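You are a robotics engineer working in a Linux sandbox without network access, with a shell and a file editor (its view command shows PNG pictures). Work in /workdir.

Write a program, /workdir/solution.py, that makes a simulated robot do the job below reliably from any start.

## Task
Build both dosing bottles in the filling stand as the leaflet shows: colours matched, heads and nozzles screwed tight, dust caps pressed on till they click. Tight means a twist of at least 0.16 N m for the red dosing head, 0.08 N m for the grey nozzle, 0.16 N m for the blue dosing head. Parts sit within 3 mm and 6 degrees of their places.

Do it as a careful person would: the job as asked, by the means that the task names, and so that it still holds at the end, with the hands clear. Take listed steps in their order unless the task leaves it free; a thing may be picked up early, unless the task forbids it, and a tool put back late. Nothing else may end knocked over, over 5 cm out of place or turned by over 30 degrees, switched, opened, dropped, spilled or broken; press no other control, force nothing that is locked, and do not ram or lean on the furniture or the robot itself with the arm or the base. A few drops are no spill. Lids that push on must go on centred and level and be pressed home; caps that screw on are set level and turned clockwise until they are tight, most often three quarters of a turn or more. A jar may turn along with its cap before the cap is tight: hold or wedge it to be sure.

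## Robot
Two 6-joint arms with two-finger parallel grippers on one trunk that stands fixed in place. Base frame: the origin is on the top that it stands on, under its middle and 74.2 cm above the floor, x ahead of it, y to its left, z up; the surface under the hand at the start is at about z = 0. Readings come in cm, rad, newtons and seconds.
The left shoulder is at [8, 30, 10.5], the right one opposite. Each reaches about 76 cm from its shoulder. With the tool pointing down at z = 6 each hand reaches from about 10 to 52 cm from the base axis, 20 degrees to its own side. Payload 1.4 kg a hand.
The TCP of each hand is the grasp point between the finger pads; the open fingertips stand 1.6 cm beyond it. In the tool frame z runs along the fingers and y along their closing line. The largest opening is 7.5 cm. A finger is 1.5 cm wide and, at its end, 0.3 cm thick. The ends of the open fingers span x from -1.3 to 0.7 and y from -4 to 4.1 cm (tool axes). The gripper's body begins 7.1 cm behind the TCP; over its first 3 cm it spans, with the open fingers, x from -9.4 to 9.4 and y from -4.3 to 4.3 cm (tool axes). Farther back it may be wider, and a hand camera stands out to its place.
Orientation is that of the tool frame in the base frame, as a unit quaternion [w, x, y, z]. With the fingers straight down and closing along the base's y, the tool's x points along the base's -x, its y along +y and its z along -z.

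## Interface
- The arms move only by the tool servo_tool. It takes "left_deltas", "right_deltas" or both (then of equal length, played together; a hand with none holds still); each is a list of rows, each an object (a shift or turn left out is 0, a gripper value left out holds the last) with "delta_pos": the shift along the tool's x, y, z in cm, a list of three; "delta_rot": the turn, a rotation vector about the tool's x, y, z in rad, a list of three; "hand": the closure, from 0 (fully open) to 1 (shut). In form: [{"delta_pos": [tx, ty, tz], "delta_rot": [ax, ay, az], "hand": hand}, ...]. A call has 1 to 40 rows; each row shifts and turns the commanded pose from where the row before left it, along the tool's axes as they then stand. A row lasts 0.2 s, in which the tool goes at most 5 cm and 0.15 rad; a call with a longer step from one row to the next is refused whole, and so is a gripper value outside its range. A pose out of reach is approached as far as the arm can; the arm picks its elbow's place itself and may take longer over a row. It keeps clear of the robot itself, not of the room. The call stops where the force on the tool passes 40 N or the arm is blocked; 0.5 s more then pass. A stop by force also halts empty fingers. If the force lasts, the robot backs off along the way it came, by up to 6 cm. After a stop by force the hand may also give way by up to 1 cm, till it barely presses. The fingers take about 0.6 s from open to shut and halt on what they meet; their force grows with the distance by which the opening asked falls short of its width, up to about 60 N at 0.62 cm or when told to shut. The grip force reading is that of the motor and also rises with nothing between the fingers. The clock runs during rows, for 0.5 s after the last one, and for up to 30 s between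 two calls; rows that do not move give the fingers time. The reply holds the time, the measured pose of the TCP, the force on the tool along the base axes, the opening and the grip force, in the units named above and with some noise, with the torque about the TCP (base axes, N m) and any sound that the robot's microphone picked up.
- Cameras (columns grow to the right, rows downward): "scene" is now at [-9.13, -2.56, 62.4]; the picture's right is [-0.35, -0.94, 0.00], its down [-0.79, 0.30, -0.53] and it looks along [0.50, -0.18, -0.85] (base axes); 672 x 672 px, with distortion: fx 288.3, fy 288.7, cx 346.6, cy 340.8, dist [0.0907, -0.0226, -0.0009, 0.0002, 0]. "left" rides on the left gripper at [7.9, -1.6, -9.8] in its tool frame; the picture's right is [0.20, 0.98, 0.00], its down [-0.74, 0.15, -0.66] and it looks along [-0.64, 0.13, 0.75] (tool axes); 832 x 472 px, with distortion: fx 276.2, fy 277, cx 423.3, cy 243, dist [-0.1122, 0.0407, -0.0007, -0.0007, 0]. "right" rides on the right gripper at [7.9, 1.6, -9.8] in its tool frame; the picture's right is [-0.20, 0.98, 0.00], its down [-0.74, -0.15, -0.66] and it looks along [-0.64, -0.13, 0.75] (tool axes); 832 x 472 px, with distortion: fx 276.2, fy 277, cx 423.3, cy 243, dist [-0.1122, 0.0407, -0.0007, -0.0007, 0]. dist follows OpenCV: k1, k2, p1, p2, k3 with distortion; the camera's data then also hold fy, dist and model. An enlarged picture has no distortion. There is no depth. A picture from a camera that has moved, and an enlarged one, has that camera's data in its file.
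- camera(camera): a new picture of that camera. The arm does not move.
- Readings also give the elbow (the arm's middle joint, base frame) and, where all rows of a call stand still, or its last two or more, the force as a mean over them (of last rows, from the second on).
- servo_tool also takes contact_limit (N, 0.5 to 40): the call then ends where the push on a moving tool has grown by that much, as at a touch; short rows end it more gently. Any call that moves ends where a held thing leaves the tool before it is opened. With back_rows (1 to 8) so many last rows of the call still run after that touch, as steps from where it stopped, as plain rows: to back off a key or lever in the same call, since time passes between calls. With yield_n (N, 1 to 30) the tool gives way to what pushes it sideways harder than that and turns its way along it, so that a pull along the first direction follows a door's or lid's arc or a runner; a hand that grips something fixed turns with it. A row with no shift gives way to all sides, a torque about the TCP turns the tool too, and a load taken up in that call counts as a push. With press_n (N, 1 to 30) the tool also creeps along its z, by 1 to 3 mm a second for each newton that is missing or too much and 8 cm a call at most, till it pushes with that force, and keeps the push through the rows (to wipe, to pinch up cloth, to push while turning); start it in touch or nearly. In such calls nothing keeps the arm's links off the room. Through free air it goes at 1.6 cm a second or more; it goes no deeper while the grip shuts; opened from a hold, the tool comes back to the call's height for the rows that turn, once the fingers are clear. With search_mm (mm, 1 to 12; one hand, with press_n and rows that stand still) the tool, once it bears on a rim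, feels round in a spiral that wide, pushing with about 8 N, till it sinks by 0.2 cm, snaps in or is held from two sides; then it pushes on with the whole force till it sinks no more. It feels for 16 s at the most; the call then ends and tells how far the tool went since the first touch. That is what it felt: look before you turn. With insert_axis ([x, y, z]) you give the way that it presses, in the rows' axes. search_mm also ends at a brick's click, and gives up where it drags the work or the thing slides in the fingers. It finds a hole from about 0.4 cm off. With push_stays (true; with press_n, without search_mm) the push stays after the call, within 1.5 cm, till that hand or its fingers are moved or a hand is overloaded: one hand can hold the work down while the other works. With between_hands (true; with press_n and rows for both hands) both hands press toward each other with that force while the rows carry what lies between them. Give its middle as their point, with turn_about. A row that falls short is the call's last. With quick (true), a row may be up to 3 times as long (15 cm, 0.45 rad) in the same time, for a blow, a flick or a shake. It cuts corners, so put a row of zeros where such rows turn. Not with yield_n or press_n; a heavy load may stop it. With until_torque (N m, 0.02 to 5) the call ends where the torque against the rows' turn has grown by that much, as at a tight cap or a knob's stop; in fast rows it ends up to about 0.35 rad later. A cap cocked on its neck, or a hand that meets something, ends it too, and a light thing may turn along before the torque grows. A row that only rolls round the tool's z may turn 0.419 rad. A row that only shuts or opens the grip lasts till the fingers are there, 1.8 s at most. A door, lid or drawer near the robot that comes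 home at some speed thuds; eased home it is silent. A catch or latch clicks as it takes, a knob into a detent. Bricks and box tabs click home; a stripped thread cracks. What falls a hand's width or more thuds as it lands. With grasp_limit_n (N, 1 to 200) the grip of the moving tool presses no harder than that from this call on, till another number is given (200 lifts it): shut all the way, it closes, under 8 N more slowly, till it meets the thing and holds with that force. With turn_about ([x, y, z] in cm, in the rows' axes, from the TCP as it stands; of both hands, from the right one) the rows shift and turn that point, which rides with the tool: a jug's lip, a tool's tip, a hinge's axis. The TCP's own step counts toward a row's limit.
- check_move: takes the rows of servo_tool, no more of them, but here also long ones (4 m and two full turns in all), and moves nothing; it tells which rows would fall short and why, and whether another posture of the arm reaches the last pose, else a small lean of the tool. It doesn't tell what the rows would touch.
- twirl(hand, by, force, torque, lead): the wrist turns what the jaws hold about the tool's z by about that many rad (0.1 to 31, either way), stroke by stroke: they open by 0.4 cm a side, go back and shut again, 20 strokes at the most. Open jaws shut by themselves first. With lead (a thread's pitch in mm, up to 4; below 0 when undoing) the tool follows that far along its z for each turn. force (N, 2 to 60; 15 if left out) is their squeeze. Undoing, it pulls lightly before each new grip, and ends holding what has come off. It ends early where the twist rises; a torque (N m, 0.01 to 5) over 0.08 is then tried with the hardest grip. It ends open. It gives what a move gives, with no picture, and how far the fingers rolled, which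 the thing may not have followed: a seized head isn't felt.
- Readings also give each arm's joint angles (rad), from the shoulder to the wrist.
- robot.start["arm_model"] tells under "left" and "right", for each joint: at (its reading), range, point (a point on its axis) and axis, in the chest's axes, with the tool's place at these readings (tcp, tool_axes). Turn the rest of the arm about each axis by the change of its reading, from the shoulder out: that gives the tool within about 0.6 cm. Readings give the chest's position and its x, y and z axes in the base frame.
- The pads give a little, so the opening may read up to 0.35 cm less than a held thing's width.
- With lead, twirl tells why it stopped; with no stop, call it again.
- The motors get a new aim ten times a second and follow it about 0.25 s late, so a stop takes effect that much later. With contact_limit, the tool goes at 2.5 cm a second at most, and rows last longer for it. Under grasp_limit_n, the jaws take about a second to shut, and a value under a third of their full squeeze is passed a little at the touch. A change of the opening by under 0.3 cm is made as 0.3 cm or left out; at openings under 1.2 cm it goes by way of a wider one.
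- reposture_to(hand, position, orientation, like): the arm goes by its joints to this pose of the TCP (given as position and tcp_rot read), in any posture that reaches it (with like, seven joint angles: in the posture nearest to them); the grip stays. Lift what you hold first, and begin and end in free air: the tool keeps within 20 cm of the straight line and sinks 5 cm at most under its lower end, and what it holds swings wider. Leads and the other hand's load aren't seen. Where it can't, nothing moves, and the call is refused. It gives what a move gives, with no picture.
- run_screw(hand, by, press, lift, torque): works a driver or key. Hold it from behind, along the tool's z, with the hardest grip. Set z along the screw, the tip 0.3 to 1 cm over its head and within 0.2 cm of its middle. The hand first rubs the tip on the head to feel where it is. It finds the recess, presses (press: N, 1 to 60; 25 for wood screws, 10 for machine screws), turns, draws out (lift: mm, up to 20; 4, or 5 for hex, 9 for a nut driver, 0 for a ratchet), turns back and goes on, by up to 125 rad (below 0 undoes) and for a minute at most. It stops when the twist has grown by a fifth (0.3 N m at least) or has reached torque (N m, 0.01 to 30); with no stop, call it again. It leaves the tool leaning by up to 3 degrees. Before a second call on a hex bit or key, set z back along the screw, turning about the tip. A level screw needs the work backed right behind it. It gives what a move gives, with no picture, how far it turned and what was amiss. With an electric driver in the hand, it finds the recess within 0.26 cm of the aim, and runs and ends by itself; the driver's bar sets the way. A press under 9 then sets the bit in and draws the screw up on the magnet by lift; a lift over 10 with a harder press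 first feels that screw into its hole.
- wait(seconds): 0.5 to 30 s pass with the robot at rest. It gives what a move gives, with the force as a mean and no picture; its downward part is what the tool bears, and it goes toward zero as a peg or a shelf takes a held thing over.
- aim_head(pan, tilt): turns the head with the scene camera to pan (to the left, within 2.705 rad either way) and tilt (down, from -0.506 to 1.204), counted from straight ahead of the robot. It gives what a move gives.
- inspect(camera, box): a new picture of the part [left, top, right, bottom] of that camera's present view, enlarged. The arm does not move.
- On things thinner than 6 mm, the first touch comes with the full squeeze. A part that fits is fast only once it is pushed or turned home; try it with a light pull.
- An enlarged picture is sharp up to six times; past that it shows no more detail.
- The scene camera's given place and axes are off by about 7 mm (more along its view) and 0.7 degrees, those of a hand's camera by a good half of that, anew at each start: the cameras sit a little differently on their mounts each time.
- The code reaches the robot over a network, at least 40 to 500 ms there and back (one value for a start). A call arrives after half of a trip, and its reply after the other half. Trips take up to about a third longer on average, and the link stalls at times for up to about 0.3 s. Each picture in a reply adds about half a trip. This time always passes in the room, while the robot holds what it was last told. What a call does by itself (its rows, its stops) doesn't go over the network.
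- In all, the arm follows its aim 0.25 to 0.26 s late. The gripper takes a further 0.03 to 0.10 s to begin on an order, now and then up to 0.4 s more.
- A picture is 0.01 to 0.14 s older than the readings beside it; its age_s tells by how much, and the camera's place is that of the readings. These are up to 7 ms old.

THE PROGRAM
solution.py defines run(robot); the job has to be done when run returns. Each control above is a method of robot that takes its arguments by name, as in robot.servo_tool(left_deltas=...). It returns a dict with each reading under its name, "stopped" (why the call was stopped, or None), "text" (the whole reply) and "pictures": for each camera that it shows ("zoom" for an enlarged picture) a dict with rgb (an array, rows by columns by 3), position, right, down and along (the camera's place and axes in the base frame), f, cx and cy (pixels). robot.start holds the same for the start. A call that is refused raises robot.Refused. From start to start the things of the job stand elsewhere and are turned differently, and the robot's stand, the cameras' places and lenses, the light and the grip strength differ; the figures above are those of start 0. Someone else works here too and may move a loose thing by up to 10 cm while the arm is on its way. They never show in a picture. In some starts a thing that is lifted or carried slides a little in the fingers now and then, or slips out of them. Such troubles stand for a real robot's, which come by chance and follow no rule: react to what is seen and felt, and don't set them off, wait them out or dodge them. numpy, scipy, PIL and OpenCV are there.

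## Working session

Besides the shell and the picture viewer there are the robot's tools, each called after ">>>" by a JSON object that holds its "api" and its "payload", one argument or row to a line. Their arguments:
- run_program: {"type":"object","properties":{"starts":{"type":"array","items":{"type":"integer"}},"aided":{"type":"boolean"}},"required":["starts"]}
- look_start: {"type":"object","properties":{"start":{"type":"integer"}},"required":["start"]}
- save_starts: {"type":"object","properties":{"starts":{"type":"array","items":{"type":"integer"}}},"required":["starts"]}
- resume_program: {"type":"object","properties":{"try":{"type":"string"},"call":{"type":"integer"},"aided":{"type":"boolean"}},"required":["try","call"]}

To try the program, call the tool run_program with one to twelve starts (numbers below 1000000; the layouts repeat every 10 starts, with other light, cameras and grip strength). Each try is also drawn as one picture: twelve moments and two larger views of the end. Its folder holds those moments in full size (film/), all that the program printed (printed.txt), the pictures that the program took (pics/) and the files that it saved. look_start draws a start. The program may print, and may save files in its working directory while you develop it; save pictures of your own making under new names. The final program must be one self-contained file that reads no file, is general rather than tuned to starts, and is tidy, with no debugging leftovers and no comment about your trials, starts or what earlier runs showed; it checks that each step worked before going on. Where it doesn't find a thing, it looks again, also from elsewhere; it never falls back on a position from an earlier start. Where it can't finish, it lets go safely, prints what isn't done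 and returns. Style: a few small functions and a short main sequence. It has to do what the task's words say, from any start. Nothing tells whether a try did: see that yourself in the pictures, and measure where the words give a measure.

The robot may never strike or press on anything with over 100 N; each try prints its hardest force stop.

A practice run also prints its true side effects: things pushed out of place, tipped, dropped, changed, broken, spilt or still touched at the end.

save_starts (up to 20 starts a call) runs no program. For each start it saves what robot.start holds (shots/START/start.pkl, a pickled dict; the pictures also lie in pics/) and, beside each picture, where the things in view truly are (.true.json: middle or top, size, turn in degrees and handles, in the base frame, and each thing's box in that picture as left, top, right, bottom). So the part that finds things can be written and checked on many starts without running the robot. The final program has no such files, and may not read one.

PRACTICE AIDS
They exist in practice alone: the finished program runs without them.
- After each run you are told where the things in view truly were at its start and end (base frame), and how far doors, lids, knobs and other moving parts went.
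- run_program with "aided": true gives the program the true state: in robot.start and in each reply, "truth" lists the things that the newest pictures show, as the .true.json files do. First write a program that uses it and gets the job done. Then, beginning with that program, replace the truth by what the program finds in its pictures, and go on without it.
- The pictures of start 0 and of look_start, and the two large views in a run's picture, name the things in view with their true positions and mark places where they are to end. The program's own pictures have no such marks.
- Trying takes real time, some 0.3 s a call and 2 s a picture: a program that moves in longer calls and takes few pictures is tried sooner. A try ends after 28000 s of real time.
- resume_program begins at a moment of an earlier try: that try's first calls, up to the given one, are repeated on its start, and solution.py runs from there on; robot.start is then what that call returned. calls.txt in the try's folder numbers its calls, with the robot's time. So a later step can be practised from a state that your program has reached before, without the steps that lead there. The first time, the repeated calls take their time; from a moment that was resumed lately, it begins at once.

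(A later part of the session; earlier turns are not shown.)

```bash
cd /workdir && ls && wc -l src/*.py && cat src/p1_geometry.py src/p2_shapes.py
```

```text
__pycache__
dev
pics
runs
shots
solution.py
src
start0
tmp
  107 src/debug.py
   35 src/off.py
  115 src/p1_geometry.py
  158 src/p2_shapes.py
  213 src/p3_vision.py
  271 src/p4_arm.py
  177 src/p5_bench.py
  240 src/p6_job.py
   29 src/t1.py
    9 src/t2.py
 1354 total
"""Builds both dosing bottles in the filling stand.

Things are found by fitting their outlines to the edges in the hand cameras' pictures. The same fits
calibrate the arms, whose readings are some degrees off. Lengths are in cm, angles in rad, forces in N;
a pose is a 4 x 4 matrix.
"""
from collections import namedtuple
from contextlib import suppress
from functools import lru_cache
from itertools import product

import cv2
import numpy as np
from numpy.linalg import inv, norm
from scipy.linalg import block_diag
from scipy.spatial.transform import Rotation


class Trouble(Exception):
    """A step did not work out."""


# ---------------------------------------------------------------- geometry

X, Y, Z = np.eye(3)


def shift(offset):
    pose = np.eye(4)
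    pose[:3, 3] = offset
    return pose


def turn(vector):
    pose = np.eye(4)
    pose[:3, :3] = cv2.Rodrigues(np.array(vector, float))[0]
    return pose


def twist(six):
    """The pose made of a shift and a rotation vector."""
    return shift(six[:3]) @ turn(six[3:])


def untwist(pose):
    return np.r_[pose[:3, 3], Rotation.from_matrix(pose[:3, :3]).as_rotvec()]


def apply(pose, points):
    return points @ pose[:3, :3].T + pose[:3, 3]


def unit(vectors):
    return vectors / (norm(vectors, axis=-1, keepdims=True) + 1e-12)


def aligning(a, b):
    """The shortest turn that takes direction a to direction b."""
    return turn(unit(np.cross(a, b)) * np.arctan2(norm(np.cross(a, b)), a @ b))


def line(start, end, step):
    """Poses on the straight way from start to end, about `step` apart."""
    way, swing = end[:3, 3] - start[:3, 3], untwist(inv(start) @ end)[3:]
    count = int(max(norm(way) / step, norm(swing) / 0.1)) + 1
    return [shift(way * k / count) @ start @ turn(swing * k / count) for k in range(1, count + 1)]


def jacobian(pose_of, values):
    """How a pose shifts and turns, along the outer axes, with each of the values that it depends on."""
    here = pose_of(values)
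    columns = []
    for step in 1e-5 * np.eye(len(values)):
        there = pose_of(values + step)
        spin = there[:3, :3] @ here[:3, :3].T
        columns.append(np.r_[there[:3, 3] - here[:3, 3], spin[2, 1], spin[0, 2], spin[1, 0]])
    return np.array(columns).T / 1e-5


# ---------------------------------------------------------------- kinematics of one arm

SHOULDER = np.array([2.0, 0, 10.5])
UPPER_ARM = np.array([0, 0, 26.405])
FOREARM = np.array([24.5, 0, 6.005])
WRIST = 7.41
TCP = np.array([4.39, 0, 16.63])
LOW = np.array([-2.583, -1.536, 0.035, -1.536, -1.536, -2.059])
HIGH = np.array([2.583, 2.059, 3.054, 1.536, 1.536, 2.059])
DOWN = turn(np.pi * Y)


def forward(q):
    """The tool's pose over the arm's foot at joint angles q."""
    pose = turn(q[0] * Z) @ shift(SHOULDER) @ turn(q[1] * Y) @ shift(UPPER_ARM)
    pose = pose @ turn((q[2] - np.pi / 2) * Y) @ shift(FOREARM) @ turn((q[3] - np.pi / 2) * Y)
    return pose @ shift(-WRIST * Z) @ turn(-q[4] * X) @ turn(-q[5] * Z) @ DOWN @ shift(TCP)


def inverse(pose):
    """The joint angles for a pose over the arm's foot; not numbers where it is too far."""
    centre = pose @ shift(-TCP)
    swing = np.arctan2(centre[1, 3], centre[0, 3])
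    centre = turn(-swing * Z) @ centre
    pitch, tip = np.arctan2(-centre[0, 2], -centre[2, 2]), -np.arcsin(centre[1, 2])
    reach = centre[:3, 3] + WRIST * np.array([np.sin(pitch), 0, np.cos(pitch)]) - SHOULDER
    a, b, c = norm(UPPER_ARM), norm(FOREARM), norm(reach)
    if c >= a + b:
        return np.full(6, np.nan)
    shoulder = np.arctan2(reach[0], reach[2]) - np.arccos((a * a + c * c - b * b) / (2 * a * c))
    elbow = np.pi - np.arccos((a * a + b * b - c * c) / (2 * a * b)) + np.arctan2(FOREARM[2], FOREARM[0])
    rest = inv(turn(pitch * Y) @ turn(-tip * X)) @ centre @ DOWN
    roll = -np.arctan2(rest[1, 0], rest[0, 0])
    return np.array([swing, shoulder, elbow, pitch - shoulder - elbow + np.pi, tip, roll])


# ---------------------------------------------------------------- shapes
# A shape gives the edges that it may show to an eye (points and directions), spots of known colour,
# and how deep a point lies inside it.

# Cross-sections: radius, height, 1 at a visible rim, and the colour from there to the next row.
SECTIONS = {
    "nothing": [(0, 0, 0, None)],
    "bottle": [(0, 0, 0, None), (1.85, 0, 0, None), (2.008, 0.17, 1, None), (2.008, 4.77, 1, "own"),
               (2.008, 6.07, 1, "brown"), (1.878, 6.68, 0, "brown"), (1.678, 7.09, 0, "brown"),
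               (1.166, 7.63, 0, "brown"), (1.166, 8.11, 0, None), (1.234, 8.16, 0, "brown"), (1.234, 8.72, 0, None),
               (1.173, 9.14, 1, None), (0.905, 9.14, 1, None), (0.905, 7, 0, None), (0, 7, 0, None)],
    "guide": [(0.26, 0.03, 0, None), (0.839, 0.03, 1, "green"), (0.839, 0.97, 0, None), (1.215, 0.97, 1, None),
              (1.215, 1.27, 1, "green"), (0.692, 1.27, 1, "green"), (0.692, 2.13, 1, None),
              (0.647, 2.19, 1, "green"), (0.424, 2.19, 1, None), (0.275, 2.03, 1, None)],
    "pin": [(0, 0, 0, None), (0.13, 0, 0, None), (0.244, 0.17, 1, None), (0.244, 2.58, 0, None),
            (0.594, 2.58, 1, "steel"), (0.594, 3.49, 1, "steel"), (0.495, 3.61, 1, "steel"),
            (0.245, 3.61, 1, "steel"), (0.245, 5.0, 1, None), (0.116, 5.2, 1, None), (0, 5.2, 0, None)],
    "holder": [(0.32, 0, 0, None), (0.893, 0, 1, None), (0.893, 1.54, 1, None), (0.352, 1.54, 1, None)],
    "head": [(1.3, 0, 0, None), (1.65, 0, 0, None), (1.774, 0.15, 1, "own"), (1.774, 1.83, 1, None),
             (1.64, 2.03, 0, "white"), (1.4, 2.03, 0, None), (1.4, 2.88, 1, None), (1.247, 2.88, 0, "white"),
             (1.247, 3.89, 1, "white"), (0.742, 3.89, 0, "white"), (0.742, 5.28, 1, None), (0.646, 5.4, 1, None),
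             (0.331, 5.4, 1, None), (0.331, 3.7, 0, None), (1.3, 1.6, 0, None)],
    "collar": [(1.43, 0, 1, None), (2.0, 0, 1, "black"), (2.0, 0.8, 1, "black"), (1.43, 0.8, 1, "black")],
    "nozzle": [(0.75, 0, 0, None), (1.14, 0, 1, "grey"), (1.14, 1.1, 1, "grey"), (0.4, 2.6, 1, None),
               (0.13, 2.6, 1, None), (0.13, 1.3, 0, None), (0.75, 1.3, 0, None)],
    "cap": [(1.4, 0, 0, None), (1.6, 0, 1, "own"), (1.6, 4.0, 1, None), (1.4, 4.2, 1, "own"),
            (0, 4.2, 0, None), (0, 4.05, 0, None), (1.4, 3.9, 0, None)],
}


def circle(radius, height, gap):
    angles = np.linspace(0, 2 * np.pi, int(2 * np.pi * radius / gap) + 8, endpoint=False)
    outward = np.c_[np.cos(angles), np.sin(angles), 0 * angles]
    return np.c_[radius * outward + height * Z, np.cross(Z, outward)]


def stroke(start, end, gap):
    start, end = np.array(start, float), np.array(end, float)
    count = max(int(norm(end - start) / gap), 1)
    points = start + (end - start) * (np.arange(count)[:, None] + 0.5) / count
    return np.c_[points, np.tile(unit(end - start), (count, 1))]


class Lathe:
    """Round pieces on one axis, each given by its kind and the height of its foot."""
    CELL = 0.02

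    def __init__(self, colour, *pieces):
        self.colour, self.pieces, self.sides = colour, pieces, []
        grid = np.zeros((1000, 150), np.uint8)
        for kind, foot in pieces:
            rows = [(r, z + foot, rim, colour if paint == "own" else paint) for r, z, rim, paint in SECTIONS[kind]]
            self.sides += [row + after[:2] for row, after in zip(rows, rows[1:] + rows[:1])]
            corners = (np.array([row[:2] for row in rows]) + [0, 1]) / self.CELL
            cv2.fillPoly(grid, [np.round(corners).astype(np.int32)], 1)
        inside, outside = (cv2.distanceTransform(g, cv2.DIST_L2, 3) for g in (grid, 1 - grid))
        self.field = (inside - outside - grid) * self.CELL
        self.radius, self.height = np.max([side[:2] for side in self.sides], axis=0)

    def edges(self, eye, gap=0.1):
        found = [np.zeros((0, 6))] + [circle(r, z, gap) for r, z, rim, *_ in self.sides if rim]
        for r, z, _, _, r2, z2 in self.sides:
            graze = (r + (r2 - r) / (z2 - z) * (eye[2] - z)) / norm(eye[:2]) if z2 > z and r else 1
            if abs(graze) < 1:
                for angle in np.arctan2(eye[1], eye[0]) + np.arccos(graze) * np.array([1, -1]):
                    outward = np.cos(angle) * X + np.sin(angle) * Y
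                    found.append(stroke(r * outward + z * Z, r2 * outward + z2 * Z, gap))
        return np.vstack(found)

    def spots(self, eye):
        around = circle(1, 0, 2)[:, :3]
        return [((r + r2) / 2 * outward + (z + z2) / 2 * Z, paint)
                for (r, z, _, paint, r2, z2), outward in product(self.sides, around)
                if paint and unit((z2 - z) * outward + (r - r2) * Z) @ unit(eye) > 0.4]

    def depth(self, points):
        row = np.clip((points[..., 2] + 1) / self.CELL + 0.5, 0, 999).astype(int)
        column = np.minimum(np.hypot(points[..., 0], points[..., 1]) / self.CELL + 0.5, 149).astype(int)
        return self.field[row, column]


lathe = lru_cache(None)(Lathe)


class Stand:
    """The filling stand: a block with two round pockets and a colour mark before each."""
    LENGTH, WIDTH, TOP, FLOOR, BORE = 9.96, 3.57, 2.8, 0.8, 2.06
    POCKETS = {"red": -5.58, "blue": 5.58}
    MARK, MARK_ROWS, MARK_HEIGHTS = 1.8, (-2.45, -3.35), (0.74, 2.21)

    def edges(self, eye, gap=0.1):
        x, y, z, gap = self.LENGTH, self.WIDTH, self.TOP, 2 * gap
        found = [stroke((0.8 - x, s * y, z), (x - 0.8, s * y, z), gap) for s in (1, -1)]
        found += [stroke((s * x, 0.8 - y, z), (s * x, y - 0.8, z), gap) for s in (1, -1)]
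        for middle in self.POCKETS.values():
            found += [circle(self.BORE, h, gap) + [middle, 0, 0, 0, 0, 0] for h in (z, self.FLOOR)]
            ends = middle - self.MARK, middle + self.MARK
            for rows in ([(row, z) for row in self.MARK_ROWS], [(-y, h) for h in self.MARK_HEIGHTS]):
                found += [stroke((ends[0], *row), (ends[1], *row), gap) for row in rows]
                found += [stroke((end, *rows[0]), (end, *rows[1]), gap) for end in ends]
        return np.vstack(found)

    def spots(self, _eye):
        return [(np.array([middle + x, np.mean(self.MARK_ROWS), self.TOP]), colour)
                for colour, middle in self.POCKETS.items() for x in (0, -1.2, 1.2)]

    def depth(self, points):
        x, y, z = np.moveaxis(points, -1, 0)
        pocket = np.maximum(np.hypot(abs(x) - self.POCKETS["blue"], y) - self.BORE, self.FLOOR - z)
        return np.minimum.reduce([self.LENGTH - abs(x), self.WIDTH - abs(y), self.TOP - z, pocket])


class Fingers:
    """Both fingers in the tool's frame; y counts from a pad's face outward."""
    OUTER = np.array([(0.5, 0.28, 1.5), (0.49, 0.755, -1.2), (0.55, 2.41, -5.3)])
    BACK = np.array([(0.45, 0, 1.56), (-0.62, 0, 1.55), (-1.89, 0, 0.13), (-2.9, 0, -1.46)])

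    def __init__(self, opening):
        self.half = opening / 2

    def edges(self, eye, gap=0.1):
        outer = np.vstack([self.OUTER[:2], self.OUTER[1:].mean(axis=0)])
        ridges = [(ridge + self.half * Y) * [1, side, 1] for ridge in (outer, self.BACK) for side in (1, -1)]
        return np.vstack([stroke(a, b, gap)[1:-1] for ridge in ridges for a, b in zip(ridge, ridge[1:])])

    def depth(self, points):
        x, y, z = np.moveaxis(points, -1, 0)
        y = abs(y) - self.half
        back = np.interp(z, self.BACK[:0:-1, 2], self.BACK[:0:-1, 0]) + np.minimum(z + 1.46, 0)
        thickness = np.interp(z, self.OUTER[::-1, 2], self.OUTER[::-1, 1])
        taper = np.clip((x - back) / (0.5 - back + 1e-6), 0, 1) ** 0.5
        finger = np.minimum.reduce([y, thickness * taper - y, 0.5 - x, x - back, 1.56 - z])
        return np.maximum(finger, np.minimum(-7 - z, 1.2 - x))


class Thing:
    """A shape with its pose (in the hand's frame when held) and how far that may be off, along its own axes."""

    def __init__(self, shape, pose, spread=(0,) * 6, held=False, pivot=0):
        self.shape, self.pose, self.spread, self.held, self.pivot = shape, pose, spread, held, pivot

    @property
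    def place(self):
        return self.pose[:3, 3]


RAY = np.r_[np.arange(0.04, 1, 0.04), np.arange(1, 16, 0.12)]


def in_sight(shape, points, eye, others=()):
    """Which points the eye sees past their shape and other shapes, given with the pose into their frames."""
    rays = points[:, None] + unit(eye - points)[:, None] * RAY[:, None]
    clear = shape.depth(rays).max(axis=1, initial=-1) < 0.02
    for other, into in others:
        clear[clear] = other.depth(apply(into, rays[clear])).max(axis=1, initial=-1) < -0.07
    return clear
```

```bash
cd /workdir && cat src/p3_vision.py
```

```text
# ---------------------------------------------------------------- pictures

# Colours as the logarithms of red over green, blue over green, and brightness: their means and spreads.
COLOURS = {
    "red": ((1.2, -0.15, 4.1), (0.4, 0.25, 0.7)), "blue": ((-0.33, 0.57, 4.4), (0.25, 0.25, 0.7)),
    "green": ((-0.48, -0.42, 4.5), (0.2, 0.17, 0.7)), "brown": ((0.35, -0.18, 4.0), (0.25, 0.2, 0.6)),
    "white": ((0.04, -0.06, 5.2), (0.15, 0.15, 0.4)), "grey": ((0.04, -0.05, 4.2), (0.15, 0.18, 0.4)),
    "black": ((0.04, -0.04, 3.7), (0.15, 0.18, 0.45)), "steel": ((0.07, -0.1, 4.75), (0.2, 0.25, 0.6)),
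}


class Picture:
    """A camera picture with the lookups that finding and fitting need."""

    def __init__(self, data):
        self.focal = np.array([data["f"], data.get("fy", data["f"])])
        self.centre = np.array([data["cx"], data["cy"]])
        self.lens = data.get("dist", np.zeros(5))
        self.image = cv2.GaussianBlur(data["rgb"].astype(np.float32), (0, 0), 0.8)
        self.size = np.array(self.image.shape[1::-1])
        red, green, blue = np.moveaxis(np.log(self.image + 10), -1, 0)
        self.tones = np.dstack([red - green, blue - green, (red + green + blue) / 3])
        soft = cv2.GaussianBlur(np.log(self.image + 25), (0, 0), 1.0)
        gx, gy = cv2.Sobel(soft, -1, 1, 0) / 8, cv2.Sobel(soft, -1, 0, 1) / 8
        xx, xy, yy = (gx * gx).sum(2), (gx * gy).sum(2), (gy * gy).sum(2)
        strength = np.sqrt(xx + yy) + 1e-6
        self.grain = np.dstack([xx - yy, 2 * xy]) / (strength * (strength + 0.025))[..., None]

    def project(self, points):
        flat = np.clip(points[..., :2] / np.maximum(points[..., 2:], 0.1), -3, 3)
        k1, k2, p1, p2, k3 = self.lens
        square = (flat ** 2).sum(-1, keepdims=True)
        skew = np.array([p2, p1])
        scale = 1 + square * (k1 + square * (k2 + square * k3)) + 2 * (flat @ skew)[..., None]
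        return self.centre + self.focal * (flat * scale + square * skew)

    def outline(self, points, directions):
        """Pixels of edge points, and the directions across the edge there."""
        pixels = self.project(points)
        along = unit(self.project(points + 0.01 * directions) - pixels)
        return pixels, along[..., ::-1] * [-1, 1]

    def shows(self, pixels):
        return ((pixels > 4) & (pixels < self.size - 5)).all(-1)

    def lookup(self, layer, pixels):
        spot = np.clip(pixels + 0.5, 0, self.size - 1).astype(int)
        return layer[spot[..., 1], spot[..., 0]]

    def edge_score(self, pixels, across):
        """From -1 to 1: how well the picture's edges at these pixels run the expected way."""
        wanted = np.stack([across[..., 0] ** 2 - across[..., 1] ** 2, 2 * across.prod(-1)], -1)
        return (self.lookup(self.grain, pixels) * wanted).sum(-1) * self.shows(pixels)

    def colour_score(self, pixels, colours):
        mean, spread = np.moveaxis([COLOURS[colour] for colour in colours], 1, 0)
        return np.exp(-0.5 * (((self.lookup(self.tones, pixels) - mean) / spread) ** 2).sum(-1)) * self.shows(pixels)

    def nearest_edges(self, pixels, across, window):
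        """How far across each pixel the likeliest edge lies, and how clear it is."""
        steps = np.arange(-window - 2, window + 3)
        cuts = 0
        for aside in (-2, 0, 2):
            at = (pixels + aside * across[:, ::-1] * [1, -1])[:, None] + steps[:, None] * across[:, None]
            cuts = cuts + cv2.remap(self.image, at.astype(np.float32), None, cv2.INTER_LINEAR) / 3
        slope = norm(cuts[:, 2:] - cuts[:, :-2], axis=2) / 2
        inner, rows = slope[:, 1:-1], np.arange(len(pixels))
        contrast = inner / (cuts[:, 2:-2].mean(2) + 25) * ((inner >= slope[:, :-2]) & (inner >= slope[:, 2:]))
        best = (contrast / (contrast + 0.04) * np.exp(-1.4 * (steps[2:-2] / window) ** 2)).argmax(1)
        before, peak, after = (slope[rows, best + k] for k in range(3))
        offset = best - window + np.clip(0.5 * (before - after) / (before - 2 * peak + after - 1e-9), -0.5, 0.5)
        return offset, np.clip((contrast[rows, best] - 0.008) / (contrast[rows, best] + 0.02), 0, 1)


def pattern_scores(picture, camera, shape, lie, cells, steepness):
    """How well a shape, turned by `lie` relative to the line of sight, would match at each of the cells."""
    eye = lie[:3, :3].T @ (30 * (np.cos(steepness) * X + np.sin(steepness) * Z))
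    edges = shape.edges(eye, 0.25)
    edges = edges[in_sight(shape, edges[:, :3], eye)]
    edges = edges[np.linspace(0, len(edges) - 1, 60).astype(int)]
    spots, colours = map(np.array, zip(*shape.spots(eye)))
    seen = in_sight(shape, spots, eye)
    spots, colours = spots[seen], colours[seen]
    toward = unit((camera[:3, 3] - cells) * [1, 1, 0])
    axes = camera[:3, :3].T @ np.stack([toward, np.cross(Z, toward), 0 * toward + Z], -1) @ lie[:3, :3]
    origins = (apply(inv(camera), cells + lie[2, 3] * Z))[:, None]
    hits = picture.colour_score(picture.project(origins + spots @ axes.mT), colours)
    scores = np.min([hits[:, colours == colour].mean(1) for colour in set(colours)], axis=0)
    likely = scores > 0.25
    outline = picture.outline(origins[likely] + edges[:, :3] @ axes[likely].mT, edges[:, 3:] @ axes[likely].mT)
    scores[likely] = np.sqrt(scores[likely]) * picture.edge_score(*outline).mean(1)
    return scores * likely


ANY_YAW = [turn(angle * Z) for angle in np.arange(0, 2 * np.pi, 0.09)]


def search(picture, camera, shape, centre, reach, lies=(np.eye(4),), step=0.2):
    """The likeliest poses of a shape that rests within reach of a centre, with their scores, best first."""
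    offsets = np.mgrid[-reach:reach:step, -reach:reach:step, 0:1].reshape(3, -1).T
    cells = centre + offsets[norm(offsets, axis=1) < reach]
    sight = unit(camera[:3, 3] - cells)
    usable = picture.shows(picture.project(apply(inv(camera), cells))) & (sight[:, 2] > 0.5)
    cells, sight = cells[usable], sight[usable]
    bands = np.minimum(np.round(np.arcsin(sight[:, 2]) / 0.28), 4) * 0.28
    scores = np.zeros((len(lies), len(cells)))
    for (k, lie), band in product(enumerate(lies), np.unique(bands)):
        scores[k, bands == band] = pattern_scores(picture, camera, shape, lie, cells[bands == band], band)
    found = []
    while len(found) < 3 and scores.max(initial=0) > 0.1:
        k, at = np.unravel_index(scores.argmax(), scores.shape)
        facing = turn(np.arctan2(sight[at, 1], sight[at, 0]) * Z)
        found.append((scores[k, at], shift(cells[at]) @ facing @ lies[k]))
        scores[:, norm(cells - cells[at], axis=1) < 3] = 0
    return found


class Fit:
    """Finds the arm's errors and the things' poses that best explain pictures from one standpoint."""

    def __init__(self, arm, things, wide, *zooms):
        self.arm, self.things = arm, things
        self.start = np.r_[arm.error, np.zeros(6 * len(things))]
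        self.doubt = block_diag(arm.doubt, *[np.diag(np.square(t.spread) + 1e-8) for t in things])
        self.state, self.left = self.start, self.doubt
        self.slopes = [jacobian(lambda state: self.in_camera(k, state), self.state) for k in range(len(things))]
        self.trace()
        for k, slack in product(range(len(things)), (2, 0.7)):
            self.slide(wide, k, slack)
        self.trace()
        for window in (5, 4, 3, 2):
            self.refine([(wide, window)])
        for window in (7, 5, 4, 3, 3) if zooms else ():
            self.refine([(wide, 2)] + [(zoom, window) for zoom in zooms])

    def change(self, k, state=None):
        return (self.state if state is None else state)[len(self.arm.error):][6 * k:6 * k + 6]

    def pose(self, k, state):
        thing = self.things[k]
        return thing.pose @ shift(thing.pivot * Z) @ twist(self.change(k, state)) @ shift(-thing.pivot * Z)

    def in_camera(self, k, state):
        if self.things[k].held:
            return inv(self.arm.mount @ twist(state[MOUNT])) @ shift(state[FINGERS]) @ self.pose(k, state)
        return inv(self.arm.camera(state)) @ self.pose(k, state)

    def trace(self):
        """Works out which edges of each thing the camera can see."""
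        poses = [self.in_camera(k, self.state) for k in range(len(self.things))]
        self.edges = []
        for thing, pose in zip(self.things, poses):
            others = [(t.shape, inv(p) @ pose) for t, p in zip(self.things, poses) if t is not thing]
            edges = thing.shape.edges(inv(pose)[:3, 3])
            self.edges.append(edges[in_sight(thing.shape, edges[:, :3], inv(pose)[:3, 3], others)])

    def outline(self, picture, k):
        """A thing's edge pixels, the directions across them, their motion with the state, and their scale."""
        pose = self.in_camera(k, self.state)
        points = apply(pose, self.edges[k][:, :3])
        pixels, across = picture.outline(points, self.edges[k][:, 3:] @ pose[:3, :3].T)
        shown = picture.shows(pixels)
        points, pixels = points[shown], pixels[shown]
        per_cm = np.stack([picture.project(points + 1e-3 * axis) - pixels for axis in (X, Y, Z)], -1) / 1e-3
        motion = np.concatenate([per_cm, np.cross((points - pose[:3, 3])[:, None], per_cm)], -1) @ self.slopes[k]
        return pixels, across[shown], motion, picture.focal[0] / norm(pose[:3, 3])

    def slide(self, picture, k, slack):
        """Tries a thing's outline all over the four main ways in which it is in doubt, and keeps the best."""
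        pixels, across, motion, _ = self.outline(picture, k)
        if len(pixels) < 20:
            return
        pixels, across, motion = (values[::len(pixels) // 90 + 1] for values in (pixels, across, motion))
        root = np.linalg.cholesky(self.left)
        _, sizes, modes = np.linalg.svd(np.vstack(motion @ root), full_matrices=False)
        sizes, modes = sizes[:4] / np.sqrt(len(pixels)), root @ modes[:4].T
        steps = max(1.8, (np.maximum(sizes, 1).prod() / 200) ** 0.25) / sizes
        tries = np.stack(np.meshgrid(*[np.arange(-(3.5 // s), 3.5 // s + 1) * s for s in steps]), -1).reshape(-1, 4)
        tries = tries[norm(tries, axis=1) < 3.5]
        scores = np.concatenate([picture.edge_score(pixels + np.tensordot(some, motion @ modes, (1, 2)), across).mean(1)
                                 for some in np.array_split(tries, len(tries) // 4000 + 1)])
        self.state = self.state + modes @ tries[np.argmax(scores - 0.008 * (tries ** 2).sum(1))]
        self.left = self.left - modes * (1 - np.minimum(slack * steps, 1) ** 2) @ modes.T

    def refine(self, views):
        """Pulls all outlines onto the nearest edges, and notes which share of each outline lies on one."""
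        rows, self.matches = [], np.zeros(len(self.things))
        for (picture, window), k in product(views, range(len(self.things))):
            pixels, across, motion, scale = self.outline(picture, k)
            if len(pixels) >= 20:
                offsets, clarity = picture.nearest_edges(pixels, across, window)
                noise = np.hypot(0.4, 0.012 * scale)
                self.matches[k] = np.mean((abs(offsets) < 1.5 * noise) * np.minimum(3 * clarity, 1))
                weights = clarity ** 2 / noise ** 2 * min(1, 60 / len(pixels))
                rows.append(np.c_[offsets, weights, 0 * offsets + window / 4, (across[..., None] * motion).sum(1)])
        if not rows:
            return
        rows, prior, step = np.vstack(rows), inv(self.doubt), 0 * self.state
        (offsets, weights, tolerance), slopes = rows.T[:3], rows[:, 3:]
        for _ in range(4):
            weighted = slopes.T * weights / (1 + ((offsets - slopes @ step) / tolerance) ** 2)
            self.left = inv(prior + weighted @ slopes)
            step = self.left @ (weighted @ offsets + prior @ (self.start - self.state))
        self.state = self.state + step

    def accept(self):
        """Takes the result over into the arm's calibration and the things."""
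        count = len(self.arm.error)
        self.arm.error, self.arm.doubt = self.state[:count], self.left[:count, :count]
        for thing, pose in [(thing, self.pose(k, self.state)) for k, thing in enumerate(self.things)]:
            thing.pose = pose
```

```bash
cd /workdir && cat src/p4_arm.py
```

```text
# ---------------------------------------------------------------- the arms

# What makes an arm's true pose differ from its readings: joint offsets and play, the place of its foot,
# of its camera and of its fingers, and a small rest that changes from one standpoint to the next.
OFFSETS, PLAY, FOOT, MOUNT, FINGERS, REST = (slice(a, a + n) for a, n in
                                             ((0, 6), (6, 6), (12, 6), (18, 6), (24, 3), (27, 6)))
ERROR_SPREAD = np.repeat([0.035, 0.002, 2.0, 0.6, 0.012, 0.06, 0.35, 0.008, 0.15, 0.03, 0.0012],
                         [6, 6, 2, 1, 2, 1, 3, 3, 3, 3, 3])
STIFFNESS = np.array([80, 80, 80, 10, 10, 10])  # N m per rad
FRICTION = np.array([0.0075, -0.0025, 0.0145, 0.0135, 0.0133, 0.015])  # how far a joint trails its command
SAG = np.array([0, 0, -0.0035, 0.0025, 0, 0])  # how far its command lies off when it is at ease
SHOULDER_ONLY = np.eye(6)[1]
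OPEN = 7.5
PAD = np.array([-0.05, 0, 1.2])  # the point between the fingertips with which they grip
FINGER_POINTS = np.array([(0.5, 0.3, 1.6), (-0.6, 0, 1.6), (-1.9, 0, 0.1), (-2.9, 0, -1.5), (-4.5, 0, -3.4),
                          (-6, 0, -5.3), (0.5, 0.8, -1.2), (0.5, 1.6, -3.3), (0.5, 2.4, -5.3)])
BODY_POINTS = np.array(list(product(np.linspace(-9.4, 10.6, 11), np.linspace(-4.3, 4.3, 5), [-7.1])))


def pointing(lean):
    """The hand pointing down, leaning forward about its closing line."""
    return turn((np.pi - lean) * Y)


class Arm:
    """One arm with its camera. Its poses are true ones, as far as the calibration has got."""

    def __init__(self, robot, side):
        self.robot, self.side = robot, side
        self.foot = shift(np.multiply(robot.start["arm_model"][side]["point"][0], [1, 1, 0]))
        self.error, self.doubt = np.zeros(len(ERROR_SPREAD)), np.diag(ERROR_SPREAD ** 2)
        self.sag, self.slack = SAG, np.zeros(6)
        self.q, self.held, self.heard, self.in_step = None, None, "", False
        self.read(robot.start)
        self.command = self.q
        view = robot.start["pictures"][side]
        camera = shift(view["position"])
        camera[:3, :3] = Rotation.from_matrix(np.c_[view["right"], view["down"], view["along"]]).as_matrix()
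        self.mount = inv(self.foot @ forward(self.q)) @ camera

    def read(self, reply):
        position, quaternion, self.force, self.moment, self.opening = (
            reply[f"{self.side}_{name}"] for name in ("position", "tcp_rot", "force", "moment", "opening"))
        pose = shift(position)
        pose[:3, :3] = Rotation.from_quat(np.roll(quaternion, -1)).as_matrix()
        q = inverse(inv(self.foot) @ pose)
        if self.q is not None:
            self.slack = np.clip(self.slack - (q - self.q) / 0.003, -1, 1)
        self.q = q
        self.heard += str(reply.get("heard", ""))

    # --- true poses

    def flange(self, error, q):
        q = q + error[OFFSETS] + error[PLAY] * self.slack
        return self.foot @ twist(error[FOOT]) @ forward(q) @ twist(error[REST])

    def camera(self, error=None, q=None):
        error = self.error if error is None else error
        return self.flange(error, self.q if q is None else q) @ self.mount @ twist(error[MOUNT])

    def hand(self, q=None):
        return self.flange(self.error, self.q if q is None else q) @ shift(self.error[FINGERS])

    @property
    def base(self):
        return self.foot @ twist(self.error[FOOT])

    def polar(self, point):
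        x, y, _ = point - self.base[:3, 3]
        return np.hypot(x, y), np.arctan2(y, x)

    def facing(self, point, roll=0):
        """An upright frame at a point, with x away from the arm's foot but for the roll."""
        return shift(point) @ turn((self.polar(point)[1] + roll) * Z)

    def roll(self):
        """The hand's present roll, in the sense of `facing`."""
        closing = (inv(self.facing(self.hand()[:3, 3])) @ self.hand())[:2, 1]
        return np.arctan2(-closing[0], closing[1])

    def solve(self, pose):
        """Joint angles for a hand's pose, and how far the hand has to tip outward to get there."""
        pivot = (pose @ self.held.pose if self.held else pose)[:3, 3]
        frame, tail = self.facing(pivot), inv(twist(self.error[REST]) @ shift(self.error[FINGERS]))
        for tip in np.arange(0, 1, 0.015):
            q = inverse(inv(self.base) @ frame @ turn(-tip * Y) @ inv(frame) @ pose @ tail) - self.error[OFFSETS]
            if q[3] < HIGH[3] - 0.035 and q[2] > 0.5:
                if np.all((q > LOW) & (q < HIGH)):
                    return q, tip
                break
        raise Trouble(f"the {self.side} arm does not reach {pose[:3, 3].round()}")

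    def tips(self, pose):
        """How far the hand has to tip outward for a pose; infinite if that does not help."""
        try:
            return self.solve(pose)[1]
        except Trouble:
            return np.inf

    # --- motion

    def rows(self, commands, longest=4.5, widest=0.14):
        """The tool's rows that lead through these joint commands."""
        rows, last = [], self.command
        for command in commands:
            step = untwist(inv(forward(last)) @ forward(command))
            count = int(max(norm(step[:3]) / longest, norm(step[3:]) / widest)) + 1
            poses = [forward(q) for q in np.linspace(last, command, count + 1)]
            steps = [untwist(inv(a) @ b).tolist() for a, b in zip(poses, poses[1:])]
            rows += [{"delta_pos": step[:3], "delta_rot": step[3:]} for step in steps]
            last = command
        return rows

    def send(self, commands, opening=None, **limits):
        commands = np.clip(commands, LOW + 0.002, HIGH - 0.002)
        rows = self.rows(commands)
        if opening is not None:
            rows = [dict(row, hand=1 - min(opening / OPEN, 1)) for row in rows]
        self.command = commands[-1]
        for first in range(0, len(rows), 40):
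            reply = self.robot.servo_tool(**{f"{self.side}_deltas": rows[first:first + 40]}, **limits)
            self.read(reply)
            if reply["stopped"] or any("out of reach" in key for key in reply):
                self.command, self.in_step = self.q, False
                raise Trouble(f"the {self.side} arm stopped short ({reply['stopped'] or 'out of reach'})")

    def get_in_step(self, anyway=False):
        """Gives the arm an absolute aim: a stop leaves its commanded pose unknown, and relative rows drift."""
        if anyway or not self.in_step:
            command = np.clip(self.lead(self.q), LOW + 0.002, HIGH - 0.002)
            pose = self.foot @ forward(command)
            quaternion = np.roll(Rotation.from_matrix(pose[:3, :3]).as_quat(), 1)
            with suppress(self.robot.Refused):
                self.read(self.robot.reposture_to(hand=self.side, position=pose[:3, 3].tolist(),
                                                  orientation=quaternion.tolist()))
                self.command, self.in_step = command, True

    def allows(self, poses):
        """Whether the arm gets through these poses without meeting the robot."""
        if max(map(self.tips, poses)) == np.inf:
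            return False
        self.get_in_step()
        rows = self.rows([self.solve(pose)[0] for pose in poses], 30, 1)
        return not any("fall short" in key for key in self.robot.check_move(**{f"{self.side}_deltas": rows}))

    def pressing(self, q, force):
        """The change of command with which the soft joints push straight down."""
        return -force * jacobian(forward, q)[2] / 100 / STIFFNESS

    def lead(self, q, way=0):
        """The command that brings the joints to q when they come this way; the shoulder's lag grows with its load."""
        load = norm((forward(q) @ shift(-TCP - WRIST * Z))[:2, 3]) - SHOULDER[0]
        return q + self.sag + FRICTION * way + load * SHOULDER_ONLY * (0.00068 * way - 0.00018)

    def glide(self, poses, opening=None, press=0, learn=False):
        """Follows poses, leading each joint by its friction; in free air it can learn the joints' sag."""
        self.get_in_step()
        commands, start, last, way = [], self.q, self.q, np.zeros(6)
        for q in [self.solve(pose)[0] for pose in poses]:
            moves = abs(q - last) > 0.003
            way, last = np.where(moves, np.sign(q - last), way), np.where(moves, q, last)
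            commands.append(self.lead(q, way) + self.error[PLAY] * way + self.pressing(q, press))
        self.send(commands + commands[-1:] * 2, opening)
        if learn and abs(self.force[2]) < 3:
            miss = np.clip(self.command - self.lead(self.q, way), -0.01, 0.01)
            self.sag = self.sag + 0.12 * miss * ((self.q - start) * way > 0.02)

    def move(self, goal, step=1.0, **options):
        self.glide(line(self.hand(), goal, step), **options)

    def relax(self, opening=None, rows=1, **limits):
        """Sets each command amid its joint's friction, so that the hand pushes on nothing."""
        self.get_in_step()
        self.send([self.lead(self.q)] * rows, opening, **limits)

    def grip(self, force):
        self.relax(0, 7, grasp_limit_n=force)

    def settle(self, goal, point=PAD, within=0.04, height=0.12):
        """Inches a point of the hand to a goal, with the two wrist joints and for the height the shoulder."""
        extra = np.zeros((3, 6))
        for attempt in range(20):
            miss, start = goal - apply(self.hand(), point), self.q
            leeway = max(1, attempt / 8)
            joints = [3, 4] if abs(miss[2]) < height * leeway else [3, 4, 1]
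            if norm(miss[:2]) < within * leeway and len(joints) == 2:
                break
            slopes = jacobian(lambda q: self.hand(q) @ shift(point), start)[:len(joints), joints]
            step = np.zeros(6)
            step[joints] = np.linalg.solve(slopes, miss[:len(joints)])
            step[joints] *= abs(step[joints]) * norm(slopes, axis=0) > 0.6 * within
            way = np.sign(step).astype(int)
            self.send([self.lead(start + step, way) + way * extra[way, range(6)]] * 2)
            short = (start + step - self.q) * way
            extra[way, range(6)] += 0.5 * np.clip(short, -0.008, 0.008) + 0.001 * (abs(self.q - start) < 0.0015)
        self.relax()

    def dip_way(self, point):
        """Where a point of the hand goes for each cm that the shoulder alone lowers it, and the shoulder's turn."""
        slope = jacobian(lambda q: self.hand(q) @ shift(point), self.q)[:3, 1]
        return slope / -slope[2], 1 / -slope[2]

    def dip(self, point, depth):
        """Lowers a point of the hand with the shoulder alone, so that no other joint's friction sets it off."""
        turns = np.linspace(0, depth * self.dip_way(point)[1], 4)[1:]
        self.send([self.lead(self.q + angle * SHOULDER_ONLY, SHOULDER_ONLY) for angle in turns])

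    # --- ways through the room; an obstacle is an upright cylinder: place, radius and top

    def lack(self, pose, obstacles, margin, opening=OPEN):
        """How much higher the hand, with what it holds, must be to clear the obstacles."""
        half = (self.opening if self.held else opening) / 2
        points = [BODY_POINTS] + [(FINGER_POINTS + half * Y) * [1, side, 1] for side in (1, -1)]
        if self.held:
            points.append(apply(self.held.pose, circle(self.held.shape.radius, 0, 2)[:, :3]))
        points = apply(pose, np.vstack(points))
        return max([top + margin - points[norm((points - place)[:, :2], axis=1) < radius + margin, 2].min(initial=99)
                    for place, radius, top in obstacles], default=-99)

    def route(self, goal, obstacles):
        """Poses from here to a goal: up, out from the shoulder, round over all obstacles, in and down."""
        ends = self.hand(), goal
        raised = [shift(max(11 - end[2, 3], 0) * Z) @ end for end in ends]
        outer = [shift(max(16 - self.polar(end[:3, 3])[0], 0) * self.facing(end[:3, 3])[:3, 0]) @ end
                 for end in raised]
        first, last = (self.solve(end)[0] for end in outer)
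        count = int(max(abs(last - first) * [14, 14, 10, 8, 8, 8])) + 2
        poses = raised[:1] + line(raised[0], outer[0], 2) + [self.hand(q) for q in np.linspace(first, last, count)]
        poses += line(outer[1], raised[1], 2)
        places = np.array([pose[:3, 3] for pose in poses])
        heights = places[:, 2] + [max(self.lack(pose, obstacles, 1.3), 0) for pose in poses]
        apart = norm(places[:, None, :2] - places[:, :2], axis=2)
        heights = (heights - np.maximum(apart - 2, 0)).max(axis=1)
        poses = [shift((height - pose[2, 3]) * Z) @ pose for pose, height in zip(poses, heights)]
        return line(ends[0], poses[0], 1.5) + poses + line(poses[-1], goal, 1.0)

    def travel(self, goal, obstacles, opening=None):
        self.get_in_step(anyway=True)
        self.glide(self.route(goal, obstacles), opening)

    def over(self, pose, obstacles, margin=1.3):
        """The pose, raised as far as it takes to clear the obstacles."""
        return shift(max(self.lack(pose, obstacles, margin), 0) * Z) @ pose

    # --- camera

    def picture(self):
        return Picture(self.robot.camera(camera=self.side)["pictures"][self.side])

    def zoom(self, wide, points):
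        """An enlarged picture of the region round these points."""
        pixels = wide.project(apply(inv(self.camera()), points))
        half = np.maximum(np.ptp(pixels, axis=0) / 2 + 14, wide.size / 9)
        half = np.minimum((half / wide.size).max(), 0.35) * wide.size
        middle = np.clip((pixels.min(0) + pixels.max(0)) / 2, half, wide.size - half)
        box = np.r_[middle - half, middle + half].astype(int).tolist()
        return Picture(self.robot.inspect(camera=self.side, box=box)["pictures"]["zoom"])

    def fit(self, things, *pictures):
        """Fits things, and the fingers beside them, to pictures from the present standpoint."""
        self.doubt[REST], self.doubt[:, REST], self.error[REST] = 0, 0, 0
        self.doubt[REST, REST] = np.diag(ERROR_SPREAD[REST] ** 2)
        return Fit(self, things + [Thing(Fingers(self.opening), np.eye(4), held=True)], *pictures)

    def look_at(self, things, *pictures):
        """Fits things and, if the first of them matches the pictures, takes the result over."""
        fit = self.fit(things, *pictures)
        if fit.matches[0] > 0.35:
            fit.accept()
        return fit.matches[0] > 0.35
```

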